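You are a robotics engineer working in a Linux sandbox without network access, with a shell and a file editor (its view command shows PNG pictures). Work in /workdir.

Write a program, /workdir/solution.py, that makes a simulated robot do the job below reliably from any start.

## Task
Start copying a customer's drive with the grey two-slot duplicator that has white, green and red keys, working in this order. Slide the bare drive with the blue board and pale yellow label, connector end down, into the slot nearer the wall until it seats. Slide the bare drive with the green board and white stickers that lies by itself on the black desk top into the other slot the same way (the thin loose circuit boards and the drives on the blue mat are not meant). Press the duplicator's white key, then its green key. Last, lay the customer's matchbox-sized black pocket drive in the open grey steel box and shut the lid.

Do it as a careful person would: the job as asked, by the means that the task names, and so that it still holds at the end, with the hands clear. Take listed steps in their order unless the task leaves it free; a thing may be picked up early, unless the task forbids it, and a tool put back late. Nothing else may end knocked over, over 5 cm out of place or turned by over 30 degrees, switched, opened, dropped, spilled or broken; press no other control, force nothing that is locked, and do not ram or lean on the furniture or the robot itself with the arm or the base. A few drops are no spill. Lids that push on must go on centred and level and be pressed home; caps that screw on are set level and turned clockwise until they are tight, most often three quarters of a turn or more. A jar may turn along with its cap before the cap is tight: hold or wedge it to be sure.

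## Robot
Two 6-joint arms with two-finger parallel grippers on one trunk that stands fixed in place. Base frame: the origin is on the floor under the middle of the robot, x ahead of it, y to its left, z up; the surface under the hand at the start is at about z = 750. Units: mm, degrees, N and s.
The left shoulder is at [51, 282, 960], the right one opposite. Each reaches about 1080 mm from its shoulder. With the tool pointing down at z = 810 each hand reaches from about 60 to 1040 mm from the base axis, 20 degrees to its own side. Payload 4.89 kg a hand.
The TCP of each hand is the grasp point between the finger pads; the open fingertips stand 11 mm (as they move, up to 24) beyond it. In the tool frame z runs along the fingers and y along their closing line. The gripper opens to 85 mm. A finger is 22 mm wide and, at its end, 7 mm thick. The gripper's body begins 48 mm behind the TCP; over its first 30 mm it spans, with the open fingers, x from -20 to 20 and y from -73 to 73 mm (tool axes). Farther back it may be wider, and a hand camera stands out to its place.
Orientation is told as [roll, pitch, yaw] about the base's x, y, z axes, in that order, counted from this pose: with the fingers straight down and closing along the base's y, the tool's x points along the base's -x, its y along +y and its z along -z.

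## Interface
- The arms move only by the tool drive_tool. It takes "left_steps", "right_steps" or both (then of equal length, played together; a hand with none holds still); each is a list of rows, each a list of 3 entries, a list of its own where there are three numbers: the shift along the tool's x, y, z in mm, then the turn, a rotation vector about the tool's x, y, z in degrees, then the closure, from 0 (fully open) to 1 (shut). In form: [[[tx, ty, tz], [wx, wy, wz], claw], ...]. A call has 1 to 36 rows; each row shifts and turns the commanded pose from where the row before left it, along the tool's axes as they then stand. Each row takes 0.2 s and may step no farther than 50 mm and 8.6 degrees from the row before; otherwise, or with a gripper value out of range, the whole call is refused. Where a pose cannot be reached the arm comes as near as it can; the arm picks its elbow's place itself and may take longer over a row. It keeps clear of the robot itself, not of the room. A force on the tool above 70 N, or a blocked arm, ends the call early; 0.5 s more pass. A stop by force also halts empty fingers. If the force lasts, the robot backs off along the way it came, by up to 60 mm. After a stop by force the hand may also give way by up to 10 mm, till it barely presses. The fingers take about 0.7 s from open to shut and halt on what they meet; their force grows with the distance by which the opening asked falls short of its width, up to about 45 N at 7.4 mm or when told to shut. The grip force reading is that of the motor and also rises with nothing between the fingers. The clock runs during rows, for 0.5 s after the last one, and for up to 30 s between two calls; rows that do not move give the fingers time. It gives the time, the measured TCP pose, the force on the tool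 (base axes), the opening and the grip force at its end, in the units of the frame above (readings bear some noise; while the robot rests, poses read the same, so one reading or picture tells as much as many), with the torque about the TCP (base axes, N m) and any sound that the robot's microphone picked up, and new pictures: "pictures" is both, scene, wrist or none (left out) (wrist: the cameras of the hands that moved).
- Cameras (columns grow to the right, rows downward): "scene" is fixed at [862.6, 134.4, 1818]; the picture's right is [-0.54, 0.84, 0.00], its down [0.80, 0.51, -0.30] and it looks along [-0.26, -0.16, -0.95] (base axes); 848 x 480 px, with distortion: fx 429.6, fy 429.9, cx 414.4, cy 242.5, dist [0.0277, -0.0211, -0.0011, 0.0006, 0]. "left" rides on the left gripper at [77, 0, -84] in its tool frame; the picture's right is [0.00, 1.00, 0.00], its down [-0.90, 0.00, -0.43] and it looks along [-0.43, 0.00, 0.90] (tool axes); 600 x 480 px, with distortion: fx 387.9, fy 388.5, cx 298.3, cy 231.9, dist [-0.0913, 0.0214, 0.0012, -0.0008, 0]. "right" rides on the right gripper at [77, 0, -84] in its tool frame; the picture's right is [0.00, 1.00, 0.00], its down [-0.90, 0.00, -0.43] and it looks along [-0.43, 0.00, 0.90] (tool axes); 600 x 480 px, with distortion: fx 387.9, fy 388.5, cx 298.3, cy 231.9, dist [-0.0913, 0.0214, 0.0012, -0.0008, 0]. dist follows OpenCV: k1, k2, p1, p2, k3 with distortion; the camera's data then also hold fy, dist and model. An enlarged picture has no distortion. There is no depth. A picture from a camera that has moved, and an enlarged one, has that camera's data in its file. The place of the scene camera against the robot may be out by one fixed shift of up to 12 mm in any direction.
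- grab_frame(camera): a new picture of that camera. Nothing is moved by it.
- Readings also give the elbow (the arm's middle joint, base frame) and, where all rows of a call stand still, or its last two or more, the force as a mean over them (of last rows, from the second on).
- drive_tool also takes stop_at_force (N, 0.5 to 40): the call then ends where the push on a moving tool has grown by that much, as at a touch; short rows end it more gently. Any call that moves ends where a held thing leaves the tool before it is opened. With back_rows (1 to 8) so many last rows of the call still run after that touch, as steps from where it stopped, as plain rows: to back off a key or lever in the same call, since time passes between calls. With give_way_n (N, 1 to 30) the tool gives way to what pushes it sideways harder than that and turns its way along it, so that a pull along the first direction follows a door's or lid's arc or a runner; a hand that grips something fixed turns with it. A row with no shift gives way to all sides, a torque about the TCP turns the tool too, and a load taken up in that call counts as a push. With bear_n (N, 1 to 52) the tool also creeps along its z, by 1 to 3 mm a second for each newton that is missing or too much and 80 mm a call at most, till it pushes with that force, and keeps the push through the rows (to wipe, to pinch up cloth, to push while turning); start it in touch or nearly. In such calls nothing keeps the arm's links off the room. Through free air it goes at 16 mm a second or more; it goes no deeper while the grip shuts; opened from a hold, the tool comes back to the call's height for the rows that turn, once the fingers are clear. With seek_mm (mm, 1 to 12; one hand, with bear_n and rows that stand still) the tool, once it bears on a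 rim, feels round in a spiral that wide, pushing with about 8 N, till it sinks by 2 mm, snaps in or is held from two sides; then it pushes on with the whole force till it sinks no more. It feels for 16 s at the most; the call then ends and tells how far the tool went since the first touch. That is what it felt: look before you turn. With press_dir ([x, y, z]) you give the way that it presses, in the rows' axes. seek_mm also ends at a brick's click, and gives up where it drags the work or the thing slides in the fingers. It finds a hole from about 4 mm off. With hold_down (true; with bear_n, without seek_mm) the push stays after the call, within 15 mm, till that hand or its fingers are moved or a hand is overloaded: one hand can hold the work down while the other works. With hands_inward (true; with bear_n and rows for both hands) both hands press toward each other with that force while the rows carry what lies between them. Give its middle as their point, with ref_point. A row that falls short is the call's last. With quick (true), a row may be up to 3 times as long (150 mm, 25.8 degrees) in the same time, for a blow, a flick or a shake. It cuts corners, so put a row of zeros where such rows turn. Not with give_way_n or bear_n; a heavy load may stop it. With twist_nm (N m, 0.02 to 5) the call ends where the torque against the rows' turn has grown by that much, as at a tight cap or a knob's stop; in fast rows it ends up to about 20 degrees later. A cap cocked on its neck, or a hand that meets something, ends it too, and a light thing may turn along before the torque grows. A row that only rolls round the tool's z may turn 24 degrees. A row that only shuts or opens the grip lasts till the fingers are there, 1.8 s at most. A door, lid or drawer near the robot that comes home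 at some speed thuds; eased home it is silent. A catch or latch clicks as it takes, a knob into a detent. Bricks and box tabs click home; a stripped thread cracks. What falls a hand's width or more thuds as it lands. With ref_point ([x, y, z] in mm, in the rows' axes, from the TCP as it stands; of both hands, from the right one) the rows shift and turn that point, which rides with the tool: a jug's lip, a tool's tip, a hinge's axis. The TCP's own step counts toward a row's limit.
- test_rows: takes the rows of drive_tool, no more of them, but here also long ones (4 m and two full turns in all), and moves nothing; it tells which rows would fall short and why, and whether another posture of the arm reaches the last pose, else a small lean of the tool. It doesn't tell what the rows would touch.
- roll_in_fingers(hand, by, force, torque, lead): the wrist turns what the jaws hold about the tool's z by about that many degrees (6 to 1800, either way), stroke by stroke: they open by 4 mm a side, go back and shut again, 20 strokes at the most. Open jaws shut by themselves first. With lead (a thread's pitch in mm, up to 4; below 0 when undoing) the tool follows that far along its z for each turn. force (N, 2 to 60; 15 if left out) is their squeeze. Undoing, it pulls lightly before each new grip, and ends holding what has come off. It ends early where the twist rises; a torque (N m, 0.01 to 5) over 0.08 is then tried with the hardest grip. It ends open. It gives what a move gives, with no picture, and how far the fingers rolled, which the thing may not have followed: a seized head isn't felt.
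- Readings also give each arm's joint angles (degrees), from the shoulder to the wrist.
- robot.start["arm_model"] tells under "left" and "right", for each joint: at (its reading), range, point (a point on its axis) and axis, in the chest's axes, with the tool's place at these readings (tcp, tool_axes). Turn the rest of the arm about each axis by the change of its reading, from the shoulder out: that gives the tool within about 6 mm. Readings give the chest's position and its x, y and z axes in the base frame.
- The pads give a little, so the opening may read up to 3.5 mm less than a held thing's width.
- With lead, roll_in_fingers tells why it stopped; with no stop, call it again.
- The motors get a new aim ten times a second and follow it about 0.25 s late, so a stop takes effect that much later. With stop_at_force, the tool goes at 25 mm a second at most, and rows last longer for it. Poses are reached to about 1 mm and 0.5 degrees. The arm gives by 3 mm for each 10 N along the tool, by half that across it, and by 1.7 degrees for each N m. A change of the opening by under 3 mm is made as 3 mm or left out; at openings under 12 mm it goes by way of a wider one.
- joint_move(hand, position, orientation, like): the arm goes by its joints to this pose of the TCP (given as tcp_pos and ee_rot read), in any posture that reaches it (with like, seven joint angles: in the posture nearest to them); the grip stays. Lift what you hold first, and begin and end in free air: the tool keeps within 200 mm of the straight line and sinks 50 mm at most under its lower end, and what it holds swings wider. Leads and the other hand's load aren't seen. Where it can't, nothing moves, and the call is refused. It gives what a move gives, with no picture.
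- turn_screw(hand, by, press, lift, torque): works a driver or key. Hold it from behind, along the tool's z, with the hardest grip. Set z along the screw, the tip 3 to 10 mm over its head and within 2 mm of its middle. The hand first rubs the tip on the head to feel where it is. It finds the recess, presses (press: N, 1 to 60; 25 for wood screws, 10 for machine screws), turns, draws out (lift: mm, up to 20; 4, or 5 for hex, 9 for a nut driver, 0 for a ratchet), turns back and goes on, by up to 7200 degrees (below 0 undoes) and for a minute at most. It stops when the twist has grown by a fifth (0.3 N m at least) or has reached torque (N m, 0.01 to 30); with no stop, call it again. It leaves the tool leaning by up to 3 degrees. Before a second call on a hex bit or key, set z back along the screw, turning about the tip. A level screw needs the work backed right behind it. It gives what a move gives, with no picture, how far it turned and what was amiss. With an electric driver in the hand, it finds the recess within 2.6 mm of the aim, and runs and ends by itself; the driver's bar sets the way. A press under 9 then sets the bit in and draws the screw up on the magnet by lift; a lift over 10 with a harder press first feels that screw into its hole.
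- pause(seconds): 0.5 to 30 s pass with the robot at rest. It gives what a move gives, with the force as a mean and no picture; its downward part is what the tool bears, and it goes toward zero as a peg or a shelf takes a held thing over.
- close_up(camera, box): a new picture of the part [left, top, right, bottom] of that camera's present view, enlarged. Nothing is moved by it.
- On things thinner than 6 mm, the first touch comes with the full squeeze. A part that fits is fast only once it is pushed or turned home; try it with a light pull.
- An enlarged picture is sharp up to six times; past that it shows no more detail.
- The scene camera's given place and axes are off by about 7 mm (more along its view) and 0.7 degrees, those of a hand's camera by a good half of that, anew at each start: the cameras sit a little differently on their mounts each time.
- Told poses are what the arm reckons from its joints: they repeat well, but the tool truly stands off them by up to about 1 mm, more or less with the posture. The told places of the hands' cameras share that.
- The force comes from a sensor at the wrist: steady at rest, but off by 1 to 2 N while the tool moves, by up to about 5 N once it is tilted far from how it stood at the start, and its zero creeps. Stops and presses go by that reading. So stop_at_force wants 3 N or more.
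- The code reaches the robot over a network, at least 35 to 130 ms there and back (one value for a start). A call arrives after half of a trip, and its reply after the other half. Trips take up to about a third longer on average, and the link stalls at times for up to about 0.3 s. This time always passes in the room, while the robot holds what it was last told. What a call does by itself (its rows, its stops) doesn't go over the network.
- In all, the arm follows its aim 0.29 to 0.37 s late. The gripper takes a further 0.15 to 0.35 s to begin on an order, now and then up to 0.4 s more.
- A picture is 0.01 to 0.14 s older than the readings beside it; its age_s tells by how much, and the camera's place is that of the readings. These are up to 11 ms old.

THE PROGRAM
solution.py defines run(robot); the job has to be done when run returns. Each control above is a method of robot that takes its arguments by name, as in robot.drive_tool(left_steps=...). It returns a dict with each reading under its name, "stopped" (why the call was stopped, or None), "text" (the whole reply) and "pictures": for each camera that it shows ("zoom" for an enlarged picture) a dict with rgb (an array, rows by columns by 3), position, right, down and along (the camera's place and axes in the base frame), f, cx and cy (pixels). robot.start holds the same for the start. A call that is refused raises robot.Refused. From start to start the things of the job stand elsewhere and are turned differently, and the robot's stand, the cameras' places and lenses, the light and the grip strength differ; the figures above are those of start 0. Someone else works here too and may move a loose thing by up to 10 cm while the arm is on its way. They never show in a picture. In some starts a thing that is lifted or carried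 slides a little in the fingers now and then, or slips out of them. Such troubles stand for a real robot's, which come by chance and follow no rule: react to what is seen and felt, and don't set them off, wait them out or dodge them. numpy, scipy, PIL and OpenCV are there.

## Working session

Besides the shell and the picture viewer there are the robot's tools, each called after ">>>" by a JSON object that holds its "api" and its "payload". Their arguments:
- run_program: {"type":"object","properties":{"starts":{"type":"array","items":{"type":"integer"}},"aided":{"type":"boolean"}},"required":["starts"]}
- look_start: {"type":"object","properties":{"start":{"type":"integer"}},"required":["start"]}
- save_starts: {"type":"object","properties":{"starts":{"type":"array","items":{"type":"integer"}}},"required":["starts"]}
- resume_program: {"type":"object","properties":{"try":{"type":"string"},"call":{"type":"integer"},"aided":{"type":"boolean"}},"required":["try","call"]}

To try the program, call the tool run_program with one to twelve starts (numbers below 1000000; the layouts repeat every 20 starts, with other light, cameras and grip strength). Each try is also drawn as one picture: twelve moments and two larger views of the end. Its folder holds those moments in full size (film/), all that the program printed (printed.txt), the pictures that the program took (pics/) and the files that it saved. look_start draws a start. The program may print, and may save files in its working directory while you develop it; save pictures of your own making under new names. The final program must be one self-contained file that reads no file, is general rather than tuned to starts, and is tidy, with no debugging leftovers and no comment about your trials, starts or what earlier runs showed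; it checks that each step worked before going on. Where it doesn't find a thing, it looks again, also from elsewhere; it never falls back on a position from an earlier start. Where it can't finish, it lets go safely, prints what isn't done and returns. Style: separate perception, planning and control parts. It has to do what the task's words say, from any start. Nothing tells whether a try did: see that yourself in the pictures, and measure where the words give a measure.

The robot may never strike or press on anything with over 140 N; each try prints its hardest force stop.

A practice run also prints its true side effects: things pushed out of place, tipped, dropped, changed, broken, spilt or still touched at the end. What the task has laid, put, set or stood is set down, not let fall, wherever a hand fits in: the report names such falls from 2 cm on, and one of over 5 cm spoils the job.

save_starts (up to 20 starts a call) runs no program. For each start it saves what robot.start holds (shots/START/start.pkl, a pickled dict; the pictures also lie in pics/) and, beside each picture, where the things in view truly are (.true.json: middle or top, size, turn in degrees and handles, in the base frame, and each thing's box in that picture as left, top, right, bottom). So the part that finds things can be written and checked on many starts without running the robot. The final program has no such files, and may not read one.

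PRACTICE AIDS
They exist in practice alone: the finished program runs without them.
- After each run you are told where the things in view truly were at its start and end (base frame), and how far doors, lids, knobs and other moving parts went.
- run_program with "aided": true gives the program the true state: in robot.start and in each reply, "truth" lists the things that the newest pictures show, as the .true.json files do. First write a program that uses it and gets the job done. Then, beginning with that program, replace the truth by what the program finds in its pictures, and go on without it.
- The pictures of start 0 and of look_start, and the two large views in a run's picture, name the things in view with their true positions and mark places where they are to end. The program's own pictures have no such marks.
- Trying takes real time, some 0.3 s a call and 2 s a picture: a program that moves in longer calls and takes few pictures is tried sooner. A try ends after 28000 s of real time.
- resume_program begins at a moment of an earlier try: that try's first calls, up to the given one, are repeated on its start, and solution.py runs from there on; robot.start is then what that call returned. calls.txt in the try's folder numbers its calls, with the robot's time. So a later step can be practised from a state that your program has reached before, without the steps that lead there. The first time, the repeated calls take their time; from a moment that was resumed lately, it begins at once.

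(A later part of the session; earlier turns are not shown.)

```bash
cd /workdir; cat src/a_head.py src/b_cam.py src/c_shape.py
```

```text
"""Load and start a drive duplicator, then put a pocket drive away in a steel box.

Lengths are in mm, angles in degrees and forces in N. A pose is a 4x4 matrix in the base frame.
"""
import itertools
from collections import namedtuple
from contextlib import suppress

import cv2
import numpy as np
from scipy.optimize import least_squares, minimize
from scipy.spatial.transform import Rotation

DESK = 750.0


# ======================================================================================
# Geometry
# ======================================================================================

def shift(x=0.0, y=0.0, z=0.0):
    pose = np.eye(4)
    pose[:3, 3] = x, y, z
    return pose


def turn(x=0.0, y=0.0, z=0.0):
    """The pose turned by this rotation vector."""
    pose = np.eye(4)
    pose[:3, :3] = Rotation.from_rotvec([x, y, z], degrees=True).as_matrix()
    return pose


def nudge(step):
    """The pose of a step: three shifts, then a rotation vector."""
    return shift(*step[:3]) @ turn(*step[3:])


def step_between(start, end):
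    """The step, in the axes of start, that leads from start to end."""
    change = np.linalg.inv(start) @ end
    return np.r_[change[:3, 3], Rotation.from_matrix(change[:3, :3]).as_rotvec(degrees=True)]


def apart(first, second):
    """Distance and angle between two poses."""
    step = step_between(first, second)
    return np.linalg.norm(step[:3]), np.linalg.norm(step[3:])


def is_near(first, second, distance, angle):
    between = apart(first, second)
    return between[0] < distance and between[1] < angle


def carry(pose, points):
    """Points given in the pose's own frame, in the frame that the pose is given in."""
    return np.asarray(points, float) @ pose[:3, :3].T + pose[:3, 3]


def raised(pose, height):
    return shift(z=height) @ pose


def at_height(pose, height):
    return raised(pose, height - pose[2, 3])


def level(position, yaw):
    return shift(*position) @ turn(z=yaw)


def yaw_of(pose):
    return np.degrees(np.arctan2(pose[1, 0], pose[0, 0]))


def unit(vectors):
    return vectors / np.maximum(np.linalg.norm(vectors, axis=-1, keepdims=True), 1e-9)


# ======================================================================================
# Perception
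# ======================================================================================

class View:
    """A picture with its camera. The mount is a step that corrects the camera's told place."""

    def __init__(self, picture, mount=np.zeros(6)):
        self.rgb = picture["rgb"]
        self.lab = cv2.cvtColor(self.rgb.astype(np.float32) / 255, cv2.COLOR_RGB2Lab)
        self.told = shift(*picture["position"])
        axes = np.c_[picture["right"], picture["down"], picture["along"]]
        self.told[:3, :3] = Rotation.from_matrix(axes).as_matrix()
        self.pose = self.told @ nudge(mount)
        self.focal = np.array([picture["f"], picture.get("fy", picture["f"])])
        self.middle = np.array([picture["cx"], picture["cy"]])
        self.distortion = np.array(picture.get("dist", np.zeros(5)), float)
        self.clear = np.zeros(self.rgb.shape[:2], np.uint8)
        self.clear[2:-2, 2:-2] = 1

    def project(self, points):
        """Pixels of points; those behind or far beside the camera come out off the picture."""
        local = (points - self.pose[:3, 3]) @ self.pose[:3, :3]
        depth = np.maximum(local[..., 2], 1e-3)
        x, y = np.clip(local[..., 0] / depth, -1.5, 1.5), np.clip(local[..., 1] / depth, -1.5, 1.5)
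        k1, k2, p1, p2, k3 = self.distortion
        r2 = x * x + y * y
        radial = 1 + r2 * (k1 + r2 * (k2 + r2 * k3))
        bent = np.stack([x * radial + 2 * p1 * x * y + p2 * (r2 + 2 * x * x),
                         y * radial + 2 * p2 * x * y + p1 * (r2 + 2 * y * y)], -1)
        return bent * self.focal + self.middle

    def rays(self, pixels):
        """Unit directions of pixels in the camera's own axes."""
        matrix = np.diag([*self.focal, 1.0])
        matrix[:2, 2] = self.middle
        flat = cv2.undistortPoints(np.float64(pixels).reshape(-1, 1, 2), matrix, self.distortion)
        return unit(np.c_[flat.reshape(-1, 2), np.ones(len(flat))])

    def scale(self, point):
        """Pixels per mm at a point."""
        return self.focal[0] / max((point - self.pose[:3, 3]) @ self.pose[:3, 2], 1.0)

    def hide(self, corners):
        """Leave out of account what lies behind the body with these corners."""
        cv2.fillConvexPoly(self.clear, cv2.convexHull(np.int32(self.project(corners))), 0)

    def shows(self, pixels):
        return cv2.remap(self.clear, pixels.astype(np.float32), None, cv2.INTER_NEAREST) > 0

    def colours(self, pixels):
        """Lab colours at a two-dimensional array of pixels."""
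        return cv2.remap(self.lab, pixels.astype(np.float32), None, cv2.INTER_LINEAR,
                         borderMode=cv2.BORDER_REPLICATE)

    def flatten(self, pose, half, grain):
        """The pose's XY plane as seen from straight above; columns run along X, rows along Y."""
        return self.colours(self.project(carry(pose, lattice(half, grain))))


def lattice(half, grain):
    """The middles of square cells that cover a level rectangle with these half sizes."""
    counts = [2 * int(round(size / grain)) for size in half]
    x, y = np.meshgrid(*[(np.arange(count) - (count - 1) / 2) * grain for count in counts])
    return np.stack([x, y, 0 * x], -1)


def calibrate_mount(views):
    """The mount error of a hand camera that makes its rays to common features meet, or None."""
    sift = cv2.SIFT_create(contrastThreshold=0.015)
    features = [sift.detectAndCompute(cv2.cvtColor(view.rgb, cv2.COLOR_RGB2GRAY), None) for view in views]

    def misses(mount, first, second, rays, others):
        one, two = first.told @ nudge(mount), second.told @ nudge(mount)
        rays, others, base = rays @ one[:3, :3].T, others @ two[:3, :3].T, two[:3, 3] - one[:3, 3]
        across = np.cross(rays, others)
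        sine = np.maximum(np.linalg.norm(across, axis=1), 1e-6)
        reach = np.sum(np.cross(base, others) * across, axis=1) / sine ** 2
        return across @ base / sine, one[2, 3] + reach * rays[:, 2], sine

    pairs = []
    for i, j in itertools.combinations(range(len(views)), 2):
        found = cv2.BFMatcher().knnMatch(features[i][1], features[j][1], k=2)
        found = [best for best, second in found if best.distance < 0.7 * second.distance]
        if len(found) >= 8:
            rays = views[i].rays([features[i][0][match.queryIdx].pt for match in found])
            others = views[j].rays([features[j][0][match.trainIdx].pt for match in found])
            miss, height, sine = misses(np.zeros(6), views[i], views[j], rays, others)
            good = (np.abs(miss) < 20) & (np.abs(height - DESK - 20) < 70) & (sine > 0.1)
            if good.sum() >= 6:
                pairs.append((views[i], views[j], rays[good][:150], others[good][:150]))
    if len(pairs) < 4:
        return None

    def residuals(mount):
        return np.concatenate([misses(mount, *pair)[0] for pair in pairs] + [mount / [3, 3, 3, 0.3, 0.3, 0.3]])

    result = least_squares(residuals, np.zeros(6), loss="soft_l1", f_scale=0.3)
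    return result.x if np.median(np.abs(result.fun)) < 1.0 else None


def to_lab(rgb):
    return cv2.cvtColor(np.float32([[rgb]]) / 255, cv2.COLOR_RGB2Lab)[0, 0]


def oblong(x0, x1, y0, y1, z0=0.0, z1=None):
    """Corners, counterclockwise; the side at x0 lies at height z0, that at x1 at z1."""
    z1 = z0 if z1 is None else z1
    return [(x0, y0, z0), (x1, y0, z1), (x1, y1, z1), (x0, y1, z0)]


def disc(x, y, radius):
    return [(x + radius * np.cos(a), y + radius * np.sin(a), 0.0) for a in np.arange(12) * np.pi / 6]


def outline(*corners):
    return [(x, y, 0.0) for x, y in corners]


def block(x, y, z):
    """The corners of a block with these ranges."""
    return np.array(list(itertools.product(x, y, z)), float)


def edge_samples(corners, closed=True, spacing=2.5):
    """Points along the sides of a polygon, clear of its corners, and the sides' directions."""
    corners = np.array(corners, float)
    points, directions = [], []
    for start, end in list(zip(corners, np.roll(corners, -1, 0)))[:len(corners) - (not closed)]:
        count = max(1, int(np.linalg.norm(end - start) / spacing) - 1)
        points += [start + (end - start) * (i + 1) / (count + 1) for i in range(count)]
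        directions += [unit(end - start)] * count
    return np.array(points), np.array(directions)


# Points on edges, the edges' directions, and the change of colour from an edge's left to its right.
# A change of zero stands for any change.
Edges = namedtuple("Edges", "points directions contrasts")


def plain_edges(corners, closed=False, spacing=4.0):
    points, directions = edge_samples(corners, closed, spacing)
    return Edges(points, directions, np.zeros_like(points))


def moved_edges(pose, edges):
    return Edges(carry(pose, edges.points), edges.directions @ pose[:3, :3].T, edges.contrasts)


def joined_edges(*parts):
    return Edges(*map(np.concatenate, zip(*parts)))


class Shape:
    """The top face of a thing, painted as coloured patches round its middle.

    Patches have sharp edges, smudges (such as lettering) have none. For the search, grain is the size
    of a cell, and shading that is broader than detail is left out. A thing that can be turned over has
    a second shape as its back.
    """
    FINE = 0.25
    DESK_COLOUR = (75, 75, 77)

    def __init__(self, name, height, half, grain, detail, least_likeness, patches, smudges=(), more_edges=(),
                 back=None):
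        self.name, self.height, self.half = name, height, np.array(half)
        self.grain, self.detail, self.least_likeness = grain, detail, least_likeness
        self.back, self.over = back, shift(z=-height) @ turn(x=180)
        x, y, _ = np.concatenate([corners for _, corners in patches]).T
        self.corners = block((x.min(), x.max()), (y.min(), y.max()), (-height, 0))
        self.length, self.width = np.ptp(x), np.ptp(y)
        painted = self.paint(patches)
        self.edges = joined_edges(*[self.patch_edges(painted, corners) for _, corners in patches], *more_edges)
        painted = self.paint([*patches, *smudges])
        self.spots = lattice(half, grain)
        self.colours = cv2.resize(painted, self.spots.shape[1::-1], interpolation=cv2.INTER_AREA)
        self.template = self.pattern(self.colours)

    def paint(self, patches):
        canvas = np.full(lattice(self.half, self.FINE).shape, to_lab(self.DESK_COLOUR), np.float32)
        for colour, corners in patches:
            cv2.fillPoly(canvas, [self.cells(np.array(corners))], to_lab(colour).tolist())
        return canvas

    def cells(self, points):
        return np.int32((points[:, :2] + self.half) / self.FINE)

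    def patch_edges(self, painted, corners):
        points, directions = edge_samples(corners)
        rightward = 0.6 * np.cross(directions, [0, 0, 1])
        right, left = (painted[tuple(self.cells(points + side * rightward).T[::-1])] for side in (1, -1))
        change = np.linalg.norm(right - left, axis=1)
        contrasts = unit(right - left) * (change > 10)[:, None]
        return Edges(points[change > 4], directions[change > 4], contrasts[change > 4])

    def pattern(self, lab):
        """A flattened picture, reduced to what tells this shape from others under any light."""
        smooth = cv2.GaussianBlur(lab, (0, 0), 0.8)
        relief = smooth[..., 0] - cv2.GaussianBlur(smooth[..., 0], (0, 0), self.detail / self.grain)
        knee = 0.6 * self.detail
        return np.dstack([knee * np.tanh(relief / knee), smooth[..., 1], smooth[..., 2]])

    def face_toward(self, view, pose):
        """The face that the camera sees of the thing at this pose, and that face's pose in the thing's frame."""
        from_behind = (view.pose - pose)[:3, 3] @ pose[:3, 2] < 0
        return (self.back, self.over) if self.back and from_behind else (self, np.eye(4))


BLACK, DARK, WHITE, GOLD = (18, 18, 20), (62, 62, 64), (235, 236, 235), (200, 165, 85)
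CONNECTOR = [(DARK, oblong(44.0, 49.8, -27.0, 19.1)),
             (GOLD, oblong(45.6, 49.8, -8.1, 16.1)), (GOLD, oblong(45.6, 49.8, -24.6, -12.0))]
CONNECTOR_PINS = [((150, 185, 185), oblong(39.6, 43.1, -8.1, 16.1)),
                  ((150, 185, 185), oblong(39.6, 43.1, -24.6, -12.0))]

# A drive's frame: on its board's face, X toward the connector. Both drives have the same kind of cover.
COVER = Shape("drive cover", 9.5, (54, 40), 2.0, 25, 0.7, [
    (WHITE, oblong(-34.8, 49.8, -34.6, 34.6)), ((50, 115, 180), oblong(-49.5, -34.8, -34.6, 34.6))],
    [((130, 165, 205), oblong(-44.5, -38.5, -30, 12)), ((95, 95, 95), oblong(-29.5, -14.5, -30, -2)),
     ((175, 175, 175), oblong(-29.5, -14.5, -2, 12.5)), ((185, 185, 185), oblong(-10.5, -6, -30, 19)),
     ((140, 140, 140), oblong(26.3, 38.8, -24, 24))])
OLD_DRIVE = Shape("blue drive", 9.5, (54, 40), 2.0, 25, 0.7, [
    ((185, 185, 190), oblong(-49.8, 49.8, -35, 35)),
    ((45, 130, 180), oblong(-16.2, 44.9, -33, 33)),
    *CONNECTOR,
    (DARK, oblong(12.1, 29.9, -6.9, 8.9)), (DARK, oblong(15.9, 26, 13.7, 30.5)),
    (DARK, oblong(-8.1, 1.9, 11.4, 21.1)),
    ((220, 205, 145), outline((-35, 25.6), (-26.4, -28), (-9.6, -25.4), (-18.1, 28.2)))], CONNECTOR_PINS, back=COVER)
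NEW_DRIVE = Shape("green drive", 9.5, (54, 40), 2.0, 25, 0.7, [
    ((60, 61, 62), oblong(-49.8, 49.8, -35, 35)),
    ((65, 155, 95), outline((45.9, -33), (45.9, 33), (-47.4, 33), (-47.4, 1.9), (-31.6, -2), (-17.6, -11.7),
                            (-16.4, -22.2), (-8.4, -27.2), (-6.4, -33))),
    *CONNECTOR,
    (WHITE, oblong(2.2, 21.4, 13.4, 26.6)), (WHITE, oblong(-21, -7.8, -2, 32.2)),
    (WHITE, oblong(-48.9, -34.8, -26.6, -6.5)), (WHITE, oblong(24.4, 29, -22.4, -17.9)),
    ((200, 180, 172), disc(7.7, 0, 11.4)), (WHITE, disc(-25.9, -19, 3.5))], CONNECTOR_PINS, back=COVER)

# The pocket drive's frame: on the middle of its body, X toward the plug.
POCKET_BACK = Shape("pocket drive's back", 10.0, (32, 19), 1.0, 8, 0.5, [
    ((28, 28, 30), oblong(-21.4, 21.4, -15, 15)), ((64, 64, 72), oblong(-20.2, 20.2, -13.8, 13.8)),
    ((200, 195, 192), oblong(21.4, 28.2, -2.6, 6, -2))])
POCKET_DRIVE = Shape("pocket drive", 10.0, (32, 19), 1.0, 8, 0.5, [
    ((115, 114, 115), oblong(-21.4, 21.4, -15, 15)),
    ((25, 28, 28), oblong(-19.2, 19.2, -12.9, 12.9)),
    ((68, 72, 78), oblong(-9, 8.2, -9.2, 9.8)),
    ((160, 155, 148), oblong(21.4, 27.6, -6, 2.6, -2))],
    [((115, 98, 80), oblong(-18, -14.2, -10, 11)), ((140, 144, 148), oblong(-2.2, 2, -6, 6.5)),
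     ((50, 70, 58), oblong(-12, -9.5, -12.5, 12.5)), ((42, 60, 50), oblong(10.5, 12.5, -12.5, 8))], back=POCKET_BACK)

# The duplicator's frame: on the middle of its top, X from the keys toward the wall.
FAR_SLOT, NEAR_SLOT, SLOT_DEPTH = 28.0, -6.0, 36.0
KEY_X, KEY_TOP, WHITE_KEY, GREEN_KEY, RED_KEY = -35.0, 3.0, 44.0, 0.0, -44.0
LETTERING = (150, 152, 152)
DUPLICATOR = Shape("duplicator", 58.0, (56, 80), 2.0, 25, 0.7, [
    ((60, 63, 67), oblong(-52, 52, -75, 75)),
    *[(BLACK, oblong(x - 6.2, x + 6.2, -36.6, 36.6)) for x in (FAR_SLOT, NEAR_SLOT)],
    *[(colour, oblong(KEY_X - 7, KEY_X + 7, y - 11, y + 11, 0.5, 2.5))
      for colour, y in ((WHITE, WHITE_KEY), ((55, 170, 90), GREEN_KEY), ((230, 65, 50), RED_KEY))]],
    [*[(LETTERING, oblong(-21.5, -16.5, y - 12, y + 12)) for y in (WHITE_KEY, GREEN_KEY, RED_KEY)],
     *[(LETTERING, oblong(x - 2.5, x + 2.5, 39.5, 70.5)) for x in (FAR_SLOT, NEAR_SLOT)],
     ((110, 112, 114), oblong(9.5, 13.5, -45, 45)), ((115, 125, 135), oblong(40.5, 46.5, -20, 20))])

# The box's frame: in the middle of its rim, X toward the hinge. The lid's frame: on the hinge, X toward the tab.
BOX_FLOOR, HINGE_X, TAB_REACH, LID_OPEN = -27.5, 70.0, 150.0, 110.0
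LID_EDGES = plain_edges(outline((1, 49), (139, 49), (139, 14.5), (TAB_REACH, 14.5),
                                (TAB_REACH, -14.5), (139, -14.5), (139, -49), (1, -49)))


def lid_pose(angle):
    """The lid's frame in the box's."""
    return shift(HINGE_X, 0, 4.5) @ turn(z=180) @ turn(y=-angle)


BOX = Shape("steel box", 30.5, (76, 56), 1.5, 4, 0.45, [
    ((140, 145, 152), oblong(-70, 70, -50, 50)), ((60, 64, 70), oblong(-67.8, 67.8, -47.8, 47.8)),
    ((140, 145, 152), oblong(-68, -59, -20, 20, -2))], more_edges=[moved_edges(lid_pose(LID_OPEN), LID_EDGES)])
SHUT_BOX = Shape("shut box", 37.0, (86, 56), 2.0, 8, 0.7, [
    ((125, 135, 145), oblong(-69, 69, -49, 49)), ((130, 140, 150), oblong(-80, -69, -14.5, 14.5)),
    ((200, 200, 200), disc(-50, 0, 10.2))],
    [((120, 120, 120), disc(-50, 0, 5)), ((165, 170, 178), oblong(-27.5, -23, -35, 36)),
     ((185, 190, 195), oblong(4, 11, -35, 36))])


def edge_responses(view, edges, pose, reach):
    """Edge strength across each edge in view, pixel by pixel up to reach on either side."""
    points = carry(pose, edges.points)
    pixels = view.project(points)
    along = unit(view.project(carry(pose, edges.points + edges.directions)) - pixels)
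    across = np.c_[-along[:, 1], along[:, 0]]
    shown = view.shows(pixels[:, None])[:, 0]
    places = pixels[:, None] + np.arange(-reach - 1, reach + 2)[None, :, None] * across[:, None]
    spread = max(1.0, 0.7 * view.scale(pose[:3, 3]))
    profile = np.mean([view.colours(places + side * spread * along[:, None]) for side in (-1, 0, 1)], axis=0)
    change = profile[:, 2:] - profile[:, :-2]
    strength = np.where(edges.contrasts.any(axis=1)[:, None], np.einsum("ijk,ik->ij", change, edges.contrasts),
                        np.linalg.norm(change * [1, 0.5, 0.5], axis=2))
    return shown, pixels, across, strength


def edge_offsets(view, edges, pose, reach):
    """For each edge point the most likely edge within reach: its offset in pixels and a weight from 0 to 1."""
    shown, pixels, across, strength = edge_responses(view, edges, pose, reach + 1)
    before, middle, after = strength[:, :-2], strength[:, 1:-1], strength[:, 2:]
    offsets = np.arange(-reach, reach + 1)
    peaks = np.where((middle >= before) & (middle >= after), np.maximum(middle, 0), 0)
    best = np.argmax(np.sqrt(peaks) * np.exp(-0.5 * (offsets / reach) ** 2), axis=1)
    before, middle, after, peak = (values[np.arange(len(best)), best] for values in (before, middle, after, peaks))
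    fraction = np.clip(0.5 * (after - before) / np.maximum(2 * middle - before - after, 1e-3), -0.5, 0.5)
    return shown, pixels, across, offsets[best] + fraction, shown * np.clip((peak - 1.5) / 3, 0, 1)


# A fitted pose, the share of the edges in view that were found there, and the share that was in view.
Fit = namedtuple("Fit", "pose support shown")
ON_DESK, FROM_AFAR, ANYHOW = (20, 20, 2, 0.3, 0.3, 10), (20, 20, 10, 0.5, 0.5, 10), (20, 20, 20, 10, 10, 10)


def fit(view, edges, guess, freedom, reach):
    """Draw a model onto the picture's edges. Freedom tells how far each part of a step may stray."""
    pose, scale = guess, view.scale(guess[:3, 3])
    tolerance = max(0.8, 0.5 * scale)
    for shrink in (1, 1, 0.7, 0.5, 0.35, 0.25):
        span = int(np.ceil(max(2 * tolerance, reach * shrink * scale)))
        shown, pixels, across, offsets, weights = edge_offsets(view, edges, pose, span)
        slopes = np.stack([np.sum((view.project(carry(pose @ nudge(0.1 * axis), edges.points)) - pixels) * across, 1)
                           for axis in np.eye(6)], 1) / 0.1
        stiffness = np.diag((3 * tolerance / np.asarray(freedom, float)) ** 2)
        strayed, step = step_between(guess, pose), np.zeros(6)
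        for softness in (span / 2, span / 3, span / 4, span / 4):
            robust = weights / (1 + ((offsets - slopes @ step) / softness) ** 2) ** 2
            step = np.linalg.solve(slopes.T * robust @ slopes + stiffness,
                                   slopes.T * robust @ offsets - stiffness @ strayed)
        pose = pose @ nudge(step)
    found = weights * (np.abs(offsets - slopes @ step) < tolerance)
    return Fit(pose, found.sum() / max(shown.sum(), 1), shown.mean())


def likeness(view, shape, pose):
    """How well the picture's pattern at this pose agrees with the shape's, from -1 to 1."""
    pixels = view.project(carry(pose, shape.spots))
    shown = view.shows(pixels)
    if shown.mean() < 0.15:
        return 0.0
    seen, meant = shape.pattern(view.colours(pixels))[shown], shape.template[shown]
    return float(unit((seen - seen.mean(0)).ravel()) @ unit((meant - meant.mean(0)).ravel()))


def likeliest_near(view, shape, guess):
    """The pose, however tilted, in the guess's neighbourhood at which the picture looks most like the shape."""
    sight = unit((guess - view.pose)[:3, 3])

    def varied(change):
        return shift(*15 * change[0] * sight) @ guess @ nudge(change[1:] @ [[3, 0, 0, 0, 0, 0], [0, 3, 0, 0, 0, 0],
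                                                                            [0, 0, 0, 12, 0, 0], [0, 0, 0, 0, 12, 0],
                                                                            [0, 0, 0, 0, 0, 4]])

    options = {"initial_simplex": np.eye(7, 6) - 0.15, "maxfev": 250}
    return varied(minimize(lambda change: -likeness(view, shape, varied(change)), np.zeros(6),
                           method="Nelder-Mead", options=options).x)


def matches(view, shape, plane, radius, coarseness=1):
    """Scores and poses in a plane, within radius of its origin, where the picture looks like the shape."""
    def shrunk(image, times):
        return cv2.resize(image, None, fx=1 / times, fy=1 / times, interpolation=cv2.INTER_AREA)

    grain = shape.grain * coarseness
    half = grain * np.ceil((radius + np.linalg.norm(shape.half)) / grain)
    flat = shrunk(shape.pattern(shrunk(view.flatten(plane, (half, half), shape.grain / 2), 2)), coarseness)
    template, size = shrunk(shape.template, coarseness), len(flat)
    for yaw in np.linspace(0, 360, int(2.2 * np.linalg.norm(shape.half) / grain), endpoint=False):
        turned = cv2.warpAffine(flat, cv2.getRotationMatrix2D(((size - 1) / 2,) * 2, yaw, 1), (size, size))
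        scores = np.nan_to_num(cv2.matchTemplate(turned, template, cv2.TM_CCOEFF_NORMED), posinf=0)
        peaks = (scores == cv2.dilate(scores, np.ones((9, 9)))) & (scores > 0.15 * coarseness) & (scores < 0.99)
        axes = plane @ turn(z=yaw)
        for row, column in np.argwhere(peaks):
            place = (np.array([column, row]) - (np.array(scores.shape[::-1]) - 1) / 2) * grain
            if np.hypot(*place) < radius:
                yield scores[row, column], axes @ shift(*place)


def best_distinct(view, hits, count):
    """The best scoring poses in view that differ from each other."""
    poses = []
    for _, pose in sorted(hits, key=lambda hit: -hit[0]):
        known = any(is_near(pose, other, 12, 25) for other in poses)
        if not known and view.shows(view.project(pose[None, None, :3, 3])).all():
            poses.append(pose)
        if len(poses) == count:
            break
    return poses
```

```bash
cd /workdir; cat src/d_see.py
```

```text
def is_off_the_mat(view, shape, pose):
    """Whether the ground round a thing lacks the strong colour of the blue mat."""
    ring, _ = edge_samples(oblong(*(np.outer(shape.half + 12, [-1, 1]).ravel())))
    colours = view.colours(view.project(carry(level([*pose[:2, 3], DESK], yaw_of(pose)), ring))[None])[0]
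    return np.median(np.hypot(colours[:, 1], colours[:, 2])) < 27


def confirm(view, shape, guess, freedom=ON_DESK, expected=False):
    """The thing's pose close to the guess, with a score; the pose is None if the thing is not there.

    Less proof is asked where the thing is expected, since such views are close, slanted and partly hidden.
    """
    face, over = shape.face_toward(view, guess)
    rough = fit(view, face.edges, guess @ over, freedom, reach=5.0)
    result = fit(view, face.edges, rough.pose, freedom, reach=2.0)
    alike = likeness(view, face, result.pose)
    sure = alike > face.least_likeness * (0.7 if expected else 1) and result.support > 0.45 and result.shown > 0.25
    return (result.pose @ over if sure else None), alike * result.support * result.shown


def surest(found):
    """The pose with the best score among those that were confirmed, or None."""
    found = [(pose, score) for pose, score in found if pose is not None]
    return max(found, key=lambda entry: entry[1])[0] if found else None


def bottom_of(shape, pose):
    return carry(pose, shape.corners)[:, 2].min()


def lies_flat(shape, pose):
    return carry(pose, shape.corners)[:, 2].max() < DESK + shape.height + 4


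def laid_flat(shape, pose):
    """The pose made level on the desk, with the same face up."""
    lying = level([*pose[:2, 3], DESK + shape.height], yaw_of(pose))
    return lying if pose[2, 2] > 0 else lying @ shape.over


def locate(view, shape, middle, radius, freedom=ON_DESK, expected=False):
    """The pose of a thing where it lies face up on the desk within radius of the middle, or None."""
    guesses = best_distinct(view, matches(view, shape, shift(*middle, DESK + shape.height), radius), 6)
    guesses += [guess @ turn(z=180) for guess in guesses[:2]]
    pose = surest(confirm(view, shape, guess, freedom, expected) for guess in guesses
                  if is_off_the_mat(view, shape, guess))
    return None if pose is None else laid_flat(shape, pose)


def locate_fallen(view, shape, middle, radius):
    """The pose of a thing that may lie, lean or stand in any way near the middle, or None."""
    def may_rest(pose):
        return -20 < bottom_of(shape, pose) - DESK < DUPLICATOR.height + 20

    def search(planes, reach, coarseness, count):
        for face, over in ((shape, np.eye(4)), (shape.back, shape.over)):
            hits = sorted((hit for plane in planes for hit in matches(view, face, plane, reach, coarseness)),
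                          key=lambda hit: -hit[0])
            for guess in best_distinct(view, (hit for hit in hits[:600] if may_rest(hit[1])), count):
                guess = likeliest_near(view, face, guess) @ over
                if may_rest(guess) and is_off_the_mat(view, shape, guess):
                    yield confirm(view, shape, guess, ANYHOW)

    levels = [shift(*middle, ground + shape.height) for ground in (DESK, DESK + DUPLICATOR.height)]
    pose = surest(entry for plane in levels for entry in search([plane], radius, 1, 3))
    if pose is not None:
        return pose
    centre = shift(*middle, DESK + 30)
    slopes = [np.eye(4)] + [turn(z=heading) @ turn(y=tilt) for tilt in (35, 65, 90) for heading in range(0, 360, 45)]
    planes = [centre @ slope @ shift(z=offset) for slope in slopes for offset in (-90, -55, -20, 15, 50, 85)
              if unit((view.pose - centre)[:3, 3]) @ slope[:3, 2] > 0.5]
    return surest(search(planes, shape.length + 50, 2, 12))


def locate_drive_near(view, shape, guesses):
    """The pose of a drive that is held or stands in a slot, starting from the most fitting guess, or None."""
    face, over = shape.face_toward(view, guesses[0])
    guess = max(guesses, key=lambda pose: likeness(view, face, pose @ over))
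    return confirm(view, shape, guess, (6, 4, 5, 1.5, 6, 1.5), expected=True)[0]


def has_moved(view, shape, pose):
    """Whether enough of a thing's place is in view to tell that its edges are no longer there."""
    result = fit(view, shape.edges, pose, ON_DESK, reach=4.0)
    return result.shown > 0.25 and (result.support < 0.45 or apart(result.pose, pose)[0] > 6)


def holds_pocket_drive(view, box):
    """Whether something with sharp contrasts, such as the pocket drive, lies on the box's plain floor."""
    lab = view.flatten(box @ shift(z=BOX_FLOOR + 5), (50, 32), 0.5)
    steepness = np.hypot(*np.gradient(cv2.GaussianBlur(lab[..., 0], (0, 0), 1.0)))
    return np.sum(steepness > 2.0) > 1000


def lid_angle(view, box):
    """How far the raised lid stands open, or None if it cannot be made out."""
    def strength(angle):
        shown, _, _, responses = edge_responses(view, LID_EDGES, box @ lid_pose(angle), 2)
        return np.mean(shown * np.minimum(responses.max(axis=1), 6))

    view.hide(carry(box, BOX.corners * [1.06, 1.08, 1]))  # The rim looks like a lid seen edge on.
    angle = max(np.arange(70, 120, 0.5), key=strength)
    return angle if strength(angle) > 1.8 else None


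def word_pattern(lit):
    """The lit part of a mask, brought to one size and blurred, for comparing words."""
    left, top, width, height = cv2.boundingRect(lit)
    word = cv2.resize(np.float32(lit[top:top + height, left:left + width]), (140, 24), interpolation=cv2.INTER_AREA)
    word = cv2.GaussianBlur(word, (0, 0), 2.0)
    return unit((word - word.mean()).ravel())


def read_display(view, duplicator):
    """The first word on the duplicator's display, or None if it is none of the known ones."""
    lab = view.flatten(duplicator @ shift(-52, 0, -20) @ turn(y=90) @ turn(z=-90), (50, 11), 0.25)
    glow = lab[..., 0] - lab[..., 1]
    lit = np.uint8(glow > max(40, 0.65 * np.percentile(glow, 98)))
    _, _, stats, _ = cv2.connectedComponentsWithStats(lit)
    letters = sorted((left, left + width, height) for left, _, width, height, _ in stats[1:] if height > 20)
    if not letters:
        return None
    ends = [end for (_, end, height), (start, _, _) in zip(letters, letters[1:]) if start - end > 0.3 * height]
    seen = word_pattern(lit[:, letters[0][0]:min([*ends, letters[-1][1]])].copy())
    scores = {word: seen @ word_pattern(cv2.putText(np.zeros((90, 400), np.uint8), word, (10, 70),
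                                                    cv2.FONT_HERSHEY_SIMPLEX, 2, 1, 7))
              for word in ("STANDBY", "READY", "CLONING", "CLONED")}
    word = max(scores, key=scores.get)
    return word if scores[word] > 0.4 else None
```

```bash
cd /workdir; cat src/e_plan.py
```

```text
# ======================================================================================
# Planning
# ======================================================================================

FULL_GAP, FINGER_HALF_WIDTH = 85.3, 11.0
CAMERA_PLACE, CAMERA_AXIS = np.array([77.0, 0.0, -84.0]), np.array([-0.43, 0.0, 0.903])
TRAVEL_HEIGHT = 1000.0
POINTING_DOWN = turn(y=180)
OPEN_GAPS = {OLD_DRIVE: 81.0, NEW_DRIVE: 81.0, POCKET_DRIVE: 46.0}
DRIVE_LIFTS, POCKET_LIFT = (25.0, 85.0, 140.0), 48.0
STAGING_X = -165.0
LID_GAP, LID_OVERLAP = 36.0, 14.0

# Places on the desk (x, and y toward the hand's own side) with the yaw, tilt and roll to view them with.
CALIBRATION_LOOKS = ((600, 130, 0, 0, 0), (770, -20, 0, 0, 0), (820, 40, 0, 22, 0), (680, 0, -55, -12, 0),
                     (660, 100, 15, 22, 180), (790, 30, 15, 45, 180))

# Tool poses to go through, later ones that only have to be in reach, and what was chosen to arrive at them.
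Plan = namedtuple("Plan", "goals further choice", defaults=((), None))
# A held thing and its pose in the tool's frame.
Load = namedtuple("Load", "shape pose")


# The hand and its paths

def tool_axes(yaw=0.0, tilt=0.0, roll=0.0):
    """Fingers that lean by tilt from straight down toward yaw. At roll 0 the camera trails, at 180 it leads."""
    return turn(z=yaw) @ turn(y=-tilt) @ POINTING_DOWN @ turn(z=roll)


def fingertip(gap):
    """How far the fingertips stand beyond the TCP; they move on an arc as they close."""
    return np.sqrt(57.15 ** 2 - (gap / 2 - 4.9) ** 2) - 32.0


def finger_bodies(gap):
    """Corners of the two fingers and their links, in the tool's frame."""
    for side in (-1, 1):
        yield block((-13, 13), side * (gap / 2 + np.array([0, 11])), (-30, fingertip(gap) + 2))
        yield block((-21, 21), side * (gap / 2 + np.array([0, 35])), (-50, fingertip(gap) - 33))


def holding(load, pose):
    """The tool pose that brings the load to this pose."""
    return pose @ np.linalg.inv(load.pose)


def touching(point, tilt):
    """The tool pose that sets the lowest edge of the shut, leaning fingertips on the origin of a level pose."""
    return point @ tool_axes(0, tilt) @ shift(-FINGER_HALF_WIDTH * np.sign(tilt), 0, -fingertip(0))


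def viewpoint(target, axes, distance):
    """The tool pose from which the camera looks at the target over this distance."""
    return shift(*target) @ axes @ shift(*-(CAMERA_PLACE + distance * CAMERA_AXIS))


def overlook(target, axes, height=TRAVEL_HEIGHT):
    """The tool pose at this height from which the camera looks at the target."""
    below = viewpoint(target, axes, 0)[2, 3]
    return viewpoint(target, axes, (below - height) / (axes[2, :3] @ CAMERA_AXIS))


def backed_off(tool, distance):
    """The tool pose drawn back along the camera's line of sight."""
    return tool @ shift(*-distance * CAMERA_AXIS)


def line(start, end, stride, angle, long_way=False):
    """Poses along the straight line to the end. The tool's axis swings over directly; it rolls either way round."""
    change = np.linalg.inv(start) @ end
    normal = np.cross([0, 0, 1], change[:3, 2])
    swing = unit(normal) * np.degrees(np.arctan2(np.linalg.norm(normal), change[2, 2]))
    roll = yaw_of(turn(*-swing) @ change)
    roll -= long_way * np.copysign(360, roll)
    count = max(np.linalg.norm(change[:3, 3]) / stride, np.linalg.norm([*swing, roll]) / angle, 1)
    return [start @ shift(*part * change[:3, 3]) @ turn(*part * swing) @ turn(z=part * roll)
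            for part in np.linspace(0, 1, int(np.ceil(count)) + 1)[1:]]


def course(start, goals, stride, angle, long_way=False):
    """The start and the poses that lead through the goals; only the first leg may roll the long way round."""
    poses = [start]
    for leg, goal in enumerate(goals):
        poses += line(poses[-1], goal, stride, angle, long_way and leg == 0)
    return poses


# Keeping clear

# A block to stay clear of: the pose of its middle, and its half sizes.
Obstacle = namedtuple("Obstacle", "pose half")


def obstacle(pose, x, y, z):
    """The block with these ranges in the pose's frame."""
    return Obstacle(pose @ shift(*np.mean([x, y, z], axis=1)), np.ptp([x, y, z], axis=1) / 2)


def obstacles_of(shape, pose):
    """Blocks that fill a thing. The duplicator brings along the room taken by the lamp, monitor and bottle by it."""
    if shape is BOX:
        walls = [obstacle(pose, (66 * side, 70 * side), (-50, 50), (-30, 3)) for side in (-1, 1)]
        walls += [obstacle(pose, (-70, 70), (46 * side, 50 * side), (-30, 3)) for side in (-1, 1)]
        return [*walls, obstacle(pose, (-70, -58), (-20, 20), (-3, 1)),
                obstacle(pose @ lid_pose(LID_OPEN), (0, TAB_REACH + 5), (-58, 58), (-10, 10))]
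    if shape is DUPLICATOR:
        abreast = shift(y=pose[1, 3])
        return [obstacle(pose, (-52, 52), (-75, 75), (-shape.height, -3)),
                obstacle(pose, (KEY_X - 7, KEY_X + 7), (RED_KEY - 11, WHITE_KEY + 11), (-3, KEY_TOP)),
                obstacle(abreast @ shift(925, -428) @ turn(z=45), (-68, 68), (-68, 68), (1075, 1195)),
                obstacle(abreast, (785, 1200), (300, 900), (965, 1400)),
                obstacle(abreast, (990, 1100), (165, 280), (DESK, 1030))]
    return [obstacle(pose, *zip(shape.corners.min(axis=0), shape.corners.max(axis=0)))]


def finger_balls(gap):
    """Balls (x, y, z, radius) that fill the fingers and their links, in the tool's frame."""
    tip = fingertip(gap)
    pads = [(x, side * (gap / 2 + 3.5), tip - back, 4.5) for x in (-7, 7) for side in (-1, 1) for back in (4, 18)]
    links = [(0, side * (gap / 2 + out), tip - back, radius)
             for side in (-1, 1) for out, back, radius in ((8, 45, 13), (12, 70, 20))]
    return pads + links


def load_balls(load):
    """Balls that fill a held thing, in the tool's frame."""
    radius = load.shape.height / 2
    x, y, _ = np.linspace(load.shape.corners.min(axis=0) + radius, load.shape.corners.max(axis=0) - radius, 7).T
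    return [(*middle, radius) for middle in carry(load.pose, block(x, y, [-radius]))]


def arm_balls(tool, outward):
    """Balls that fill the gripper's body, its camera, the wrist joints and the forearm's end, in the base frame."""
    body = carry(tool, [(0, 0, -back) for back in (95, 135, 175, 215)])
    camera, wrist = carry(tool, [CAMERA_PLACE - 12 * CAMERA_AXIS, (0, 0, -242)])
    leftward = unit(np.cross([0, 0, 1], wrist - [51, 282 * outward, 0]))
    joint = wrist + 100 * unit(np.cross(leftward, tool[:3, 2]))
    return np.c_[[*body, camera, wrist, joint, joint + 127 * outward * leftward], [45, 45, 45, 45, 30, 55, 55, 82]]


class Room:
    """Tells where one arm can be. The fingers and their load may touch the desk; the rest stays over its clutter."""
    MARGIN, FINGER_FLOOR, ARM_FLOOR = 2.0, DESK - 3, DESK + 23

    def __init__(self, obstacles, outward, gap, load=None):
        self.frames = np.reshape([pose for pose, _ in obstacles], (-1, 4, 4))
        self.halves = np.reshape([half for _, half in obstacles], (-1, 1, 3))
        self.outward = outward
        self.riding = np.array(finger_balls(gap) + (load_balls(load) if load else []))

    def distances(self, tool):
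        """How far each ball is from the desk and from each obstacle."""
        arm = arm_balls(tool, self.outward)
        middles = np.r_[carry(tool, self.riding[:, :3]), arm[:, :3]]
        floors = np.repeat([self.FINGER_FLOOR, self.ARM_FLOOR], [len(self.riding), len(arm)])
        beyond = np.abs((middles - self.frames[:, None, :3, 3]) @ self.frames[:, :3, :3]) - self.halves
        outside = np.linalg.norm(np.maximum(beyond, 0), axis=2) + np.minimum(beyond.max(axis=2), 0)
        return np.vstack([middles[:, 2] - floors, outside]) - np.r_[self.riding[:, 3], arm[:, 3]]

    def admits(self, tool):
        return self.distances(tool).min() > self.MARGIN

    def lets_pass(self, poses):
        """Whether the arm can follow these poses. What is close at the first one only has to come no closer."""
        least = np.minimum(self.distances(poses[0]) - 0.5, self.MARGIN)
        return all(np.all(self.distances(pose) > least) for pose in poses[:0:-1])


# Gripping and carrying

# The fingers lean by tilt toward the thing's X, and come from its face or from its back.
Grip = namedtuple("Grip", "tilt roll from_back")


def grips(tilts, sides=(False, True)):
    """The grips with these tilts in which the camera leads, so that it sees the side that the fingers come from."""
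    return [Grip(tilt, roll, from_back) for tilt in tilts for from_back in sides for roll in (0, 180)
            if tilt == 0 or (tilt > 0) == (roll == 180)]


SLOT_GRIPS = grips((35, 42, 55, 70), sides=[False])
ALL_GRIPS = grips((0, 20, -20, 35, -35, 45, -45, 70, -70, 90, -90))


def grasp(shape, pose, grip, gap):
    """The tool pose with the fingers on both long sides of a thing, over its whole thickness."""
    face = pose @ shape.over if grip.from_back else pose
    along = -0.26 * shape.length * (grip.tilt / 90) ** 3
    rise = FINGER_HALF_WIDTH * abs(np.sin(np.radians(grip.tilt))) if abs(grip.tilt) <= 45 else shape.height / 2
    tips = face @ shift(along, 0, rise - shape.height)
    return tips @ tool_axes(0, grip.tilt, grip.roll) @ shift(z=-fingertip(gap))


def gripped(shape, grip):
    """The load that this grip makes of a thing."""
    return Load(shape, np.linalg.inv(grasp(shape, np.eye(4), grip, shape.width)))


def grip_plans(shape, pose, grip, onward=()):
    """Plans to come down on a thing with this grip, such that the hand could then take it through the onward poses."""
    tool, load = grasp(shape, pose, grip, OPEN_GAPS[shape]), gripped(shape, grip)
    post = backed_off(tool, 110 if lies_flat(shape, pose) else 60)
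    rest = [holding(load, later) for later in onward[1:]]
    for swing in low_routes(load, tool, onward[:1], DRIVE_LIFTS[0]) if onward else [[]]:
        for lead in (raised(post, 40), at_height(post, TRAVEL_HEIGHT)):
            yield Plan([lead, post, tool], swing + rest, (grip, onward))


def slipped_poses(tool, load):
    """Poses to which a held thing may have slid or pivoted between the finger pads."""
    return [tool @ shift(z=8) @ turn(y=angle) @ shift(z=-8) @ load.pose @ shift(along, 0, across)
            for angle in range(-24, 25, 6) for along in range(-16, 17, 4) for across in (-4, 0, 4)]


def low_routes(load, start, stops, lift):
    """Two series of tool poses that carry a load, this high over the desk, above the poses that are its stops.

    The load does all its turning on the way to the first stop, one way round or the other.
    """
    def lifted(pose, height):
        return holding(load, raised(pose, DESK + height - bottom_of(load.shape, pose)))

    origin = start @ load.pose
    first_lift = max(lift, bottom_of(load.shape, origin) - DESK + 12)
    first, last = (Rotation.from_matrix((tool @ POINTING_DOWN)[:3, :3]).as_euler("ZXY", degrees=True)
                   for tool in (start, holding(load, stops[0])))
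    short = (last - first + 180) % 360 - 180
    for change in (short, short - [np.copysign(360, short[0]), 0, 0]):
        route = []
        for part in np.linspace(0, 1, 7):
            yaw, cant, pitch = first + part * change
            pose = turn(z=yaw) @ turn(x=cant) @ turn(y=pitch) @ POINTING_DOWN @ load.pose
            pose[:3, 3] = (origin + part * (stops[0] - origin))[:3, 3]
            route.append(lifted(pose, first_lift + part * (lift - first_lift)))
        yield route + [lifted(stop, lift) for stop in stops[1:]]


def drag_plans(shape, pose, clearing, obstacles):
    """Plans to set the shut fingertips on a thing and slide it away from obstacles and toward a clear place."""
    def merit(way):
        room = Room(obstacles, 1, OPEN_GAPS[shape])
        distances = room.distances(shift(*way) @ grasp(shape, pose, ALL_GRIPS[0], OPEN_GAPS[shape]))
        return distances[1:, :len(room.riding)].min(initial=20) - 0.2 * apart(shift(*way) @ pose, clearing)[0]

    best = max((carry(turn(z=yaw), (40, 0, 0)) for yaw in range(0, 360, 30)), key=merit)
    top = shift(*carry(pose, (0, 0, -shape.height / 2))) @ shift(z=shape.height / 2)
    for tilt, yaw in itertools.product((0, 20, 35), (0, 45, -45, 90, -90)):
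        touch = touching(top @ turn(z=yaw), tilt)
        yield Plan([raised(touch, 120), raised(touch, 60)], [touch, shift(*best) @ touch])


# The duplicator

def staging_place(duplicator):
    """The pose of a drive that lies before the duplicator, ready to be taken with leaning fingers."""
    return duplicator @ shift(STAGING_X, 0, OLD_DRIVE.height - DUPLICATOR.height)


def drive_in_slot(duplicator, slot, height):
    """The pose of a drive in line with a slot, board to the front, its connector at this height over the top."""
    middle = shift(slot - OLD_DRIVE.height / 2, 0, height + OLD_DRIVE.length / 2)
    return duplicator @ middle @ turn(y=90) @ turn(x=180)


def way_into_slot(duplicator, slot, grip):
    """A drive's poses: before the duplicator with the hand upright, upright itself, over the slot, and seated."""
    return [staging_place(duplicator) @ shift(-15) @ turn(z=180) @ turn(y=grip.tilt),
            *[drive_in_slot(duplicator, *place) for place in ((-110, 18), (slot, 16), (slot, -SLOT_DEPTH))]]


def better_places(duplicator, drive):
    """Resting poses before the duplicator that bring a drive closer to being taken to its slot, the best first."""
    lying, standing = staging_place(duplicator), drive_in_slot(duplicator, STAGING_X, -DUPLICATOR.height)
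    for place in (lying, standing, standing @ OLD_DRIVE.over, lying @ OLD_DRIVE.over):
        if is_near(drive, place, 90, 12):
            return
        yield place
        yield shift(*-70 * duplicator[:3, 1]) @ place


def key_touch(duplicator, key):
    return touching(duplicator @ shift(KEY_X, key, KEY_TOP), 48)


# The box

def box_lookouts(box):
    """Tool poses from which the camera sees the box with its lid past the fingers, from either side."""
    return [box @ shift(50, side * 31, 255) @ tool_axes(side * 90) for side in (1, -1)]


def box_plans(load, start, box):
    """Plans to carry a thing low, round the lid and over a wall, and to lay it on the middle of the box's floor."""
    lying = laid_flat(load.shape, start @ load.pose)
    detours = [[], [(0, 120)], [(0, -120)], [(110, 150), (0, 120)], [(110, -150), (0, -120)]]
    for yaw, detour in itertools.product(sorted(range(-150, 181, 30), key=abs), detours):
        stops = [shift(*(box @ shift(*place) - lying)[:2, 3]) @ lying @ turn(z=yaw) for place in (*detour, (0, 0))]
        laid = raised(stops[-1], BOX.height + BOX_FLOOR)
        for route in low_routes(load, start, stops, POCKET_LIFT):
            yield Plan([*route, holding(load, laid)], choice=laid)


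def lid_cage(box, angle, lean, sideways, roll):
    """The tool pose with the lid's tab loosely between the fingers while the lid stands at this angle.

    The rear finger pushes the lid over; from there on the lid rests on the front finger. The hand
    leans toward the box's front as the lid comes down, by lean in the end, and to the side by sideways.
    """
    tilt = np.interp(angle, [0, 30, 80, LID_OPEN], [lean, lean, 8, -10])
    cant = np.interp(angle, [30, 80], [sideways, 0])
    aside = np.interp(angle, [60, 100], [LID_GAP / 2 - 1, 0])
    overlap = LID_OVERLAP - FINGER_HALF_WIDTH * abs(np.sin(np.radians(cant)))
    tab = box @ shift(*(lid_pose(angle) @ shift(TAB_REACH))[:3, 3])
    return tab @ tool_axes(0, tilt) @ turn(x=cant) @ shift(-aside, 0, overlap - fingertip(LID_GAP)) @ turn(z=roll)


def lid_plans(box, angle):
    """Plans to go along the lid's arc until it is nearly shut, out from under the tab, and away."""
    leans = ((35, 0), (28, 0), (30, 25), (30, -25), (20, 0), (20, 25), (20, -25), (12, 0))
    for (lean, sideways), roll in itertools.product(leans, (90, -90)):
        arc = [lid_cage(box, part, lean, sideways, roll) for part in (*np.linspace(angle, 8, 11), 1.5)]
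        free = shift(*-(5 + LID_OVERLAP * np.sin(np.radians(lean))) * box[:3, 0]) @ arc[-1]
        yield Plan([at_height(arc[0], TRAVEL_HEIGHT)], [*arc, free, raised(shift(*-5 * box[:3, 0]) @ free, 50)])
```

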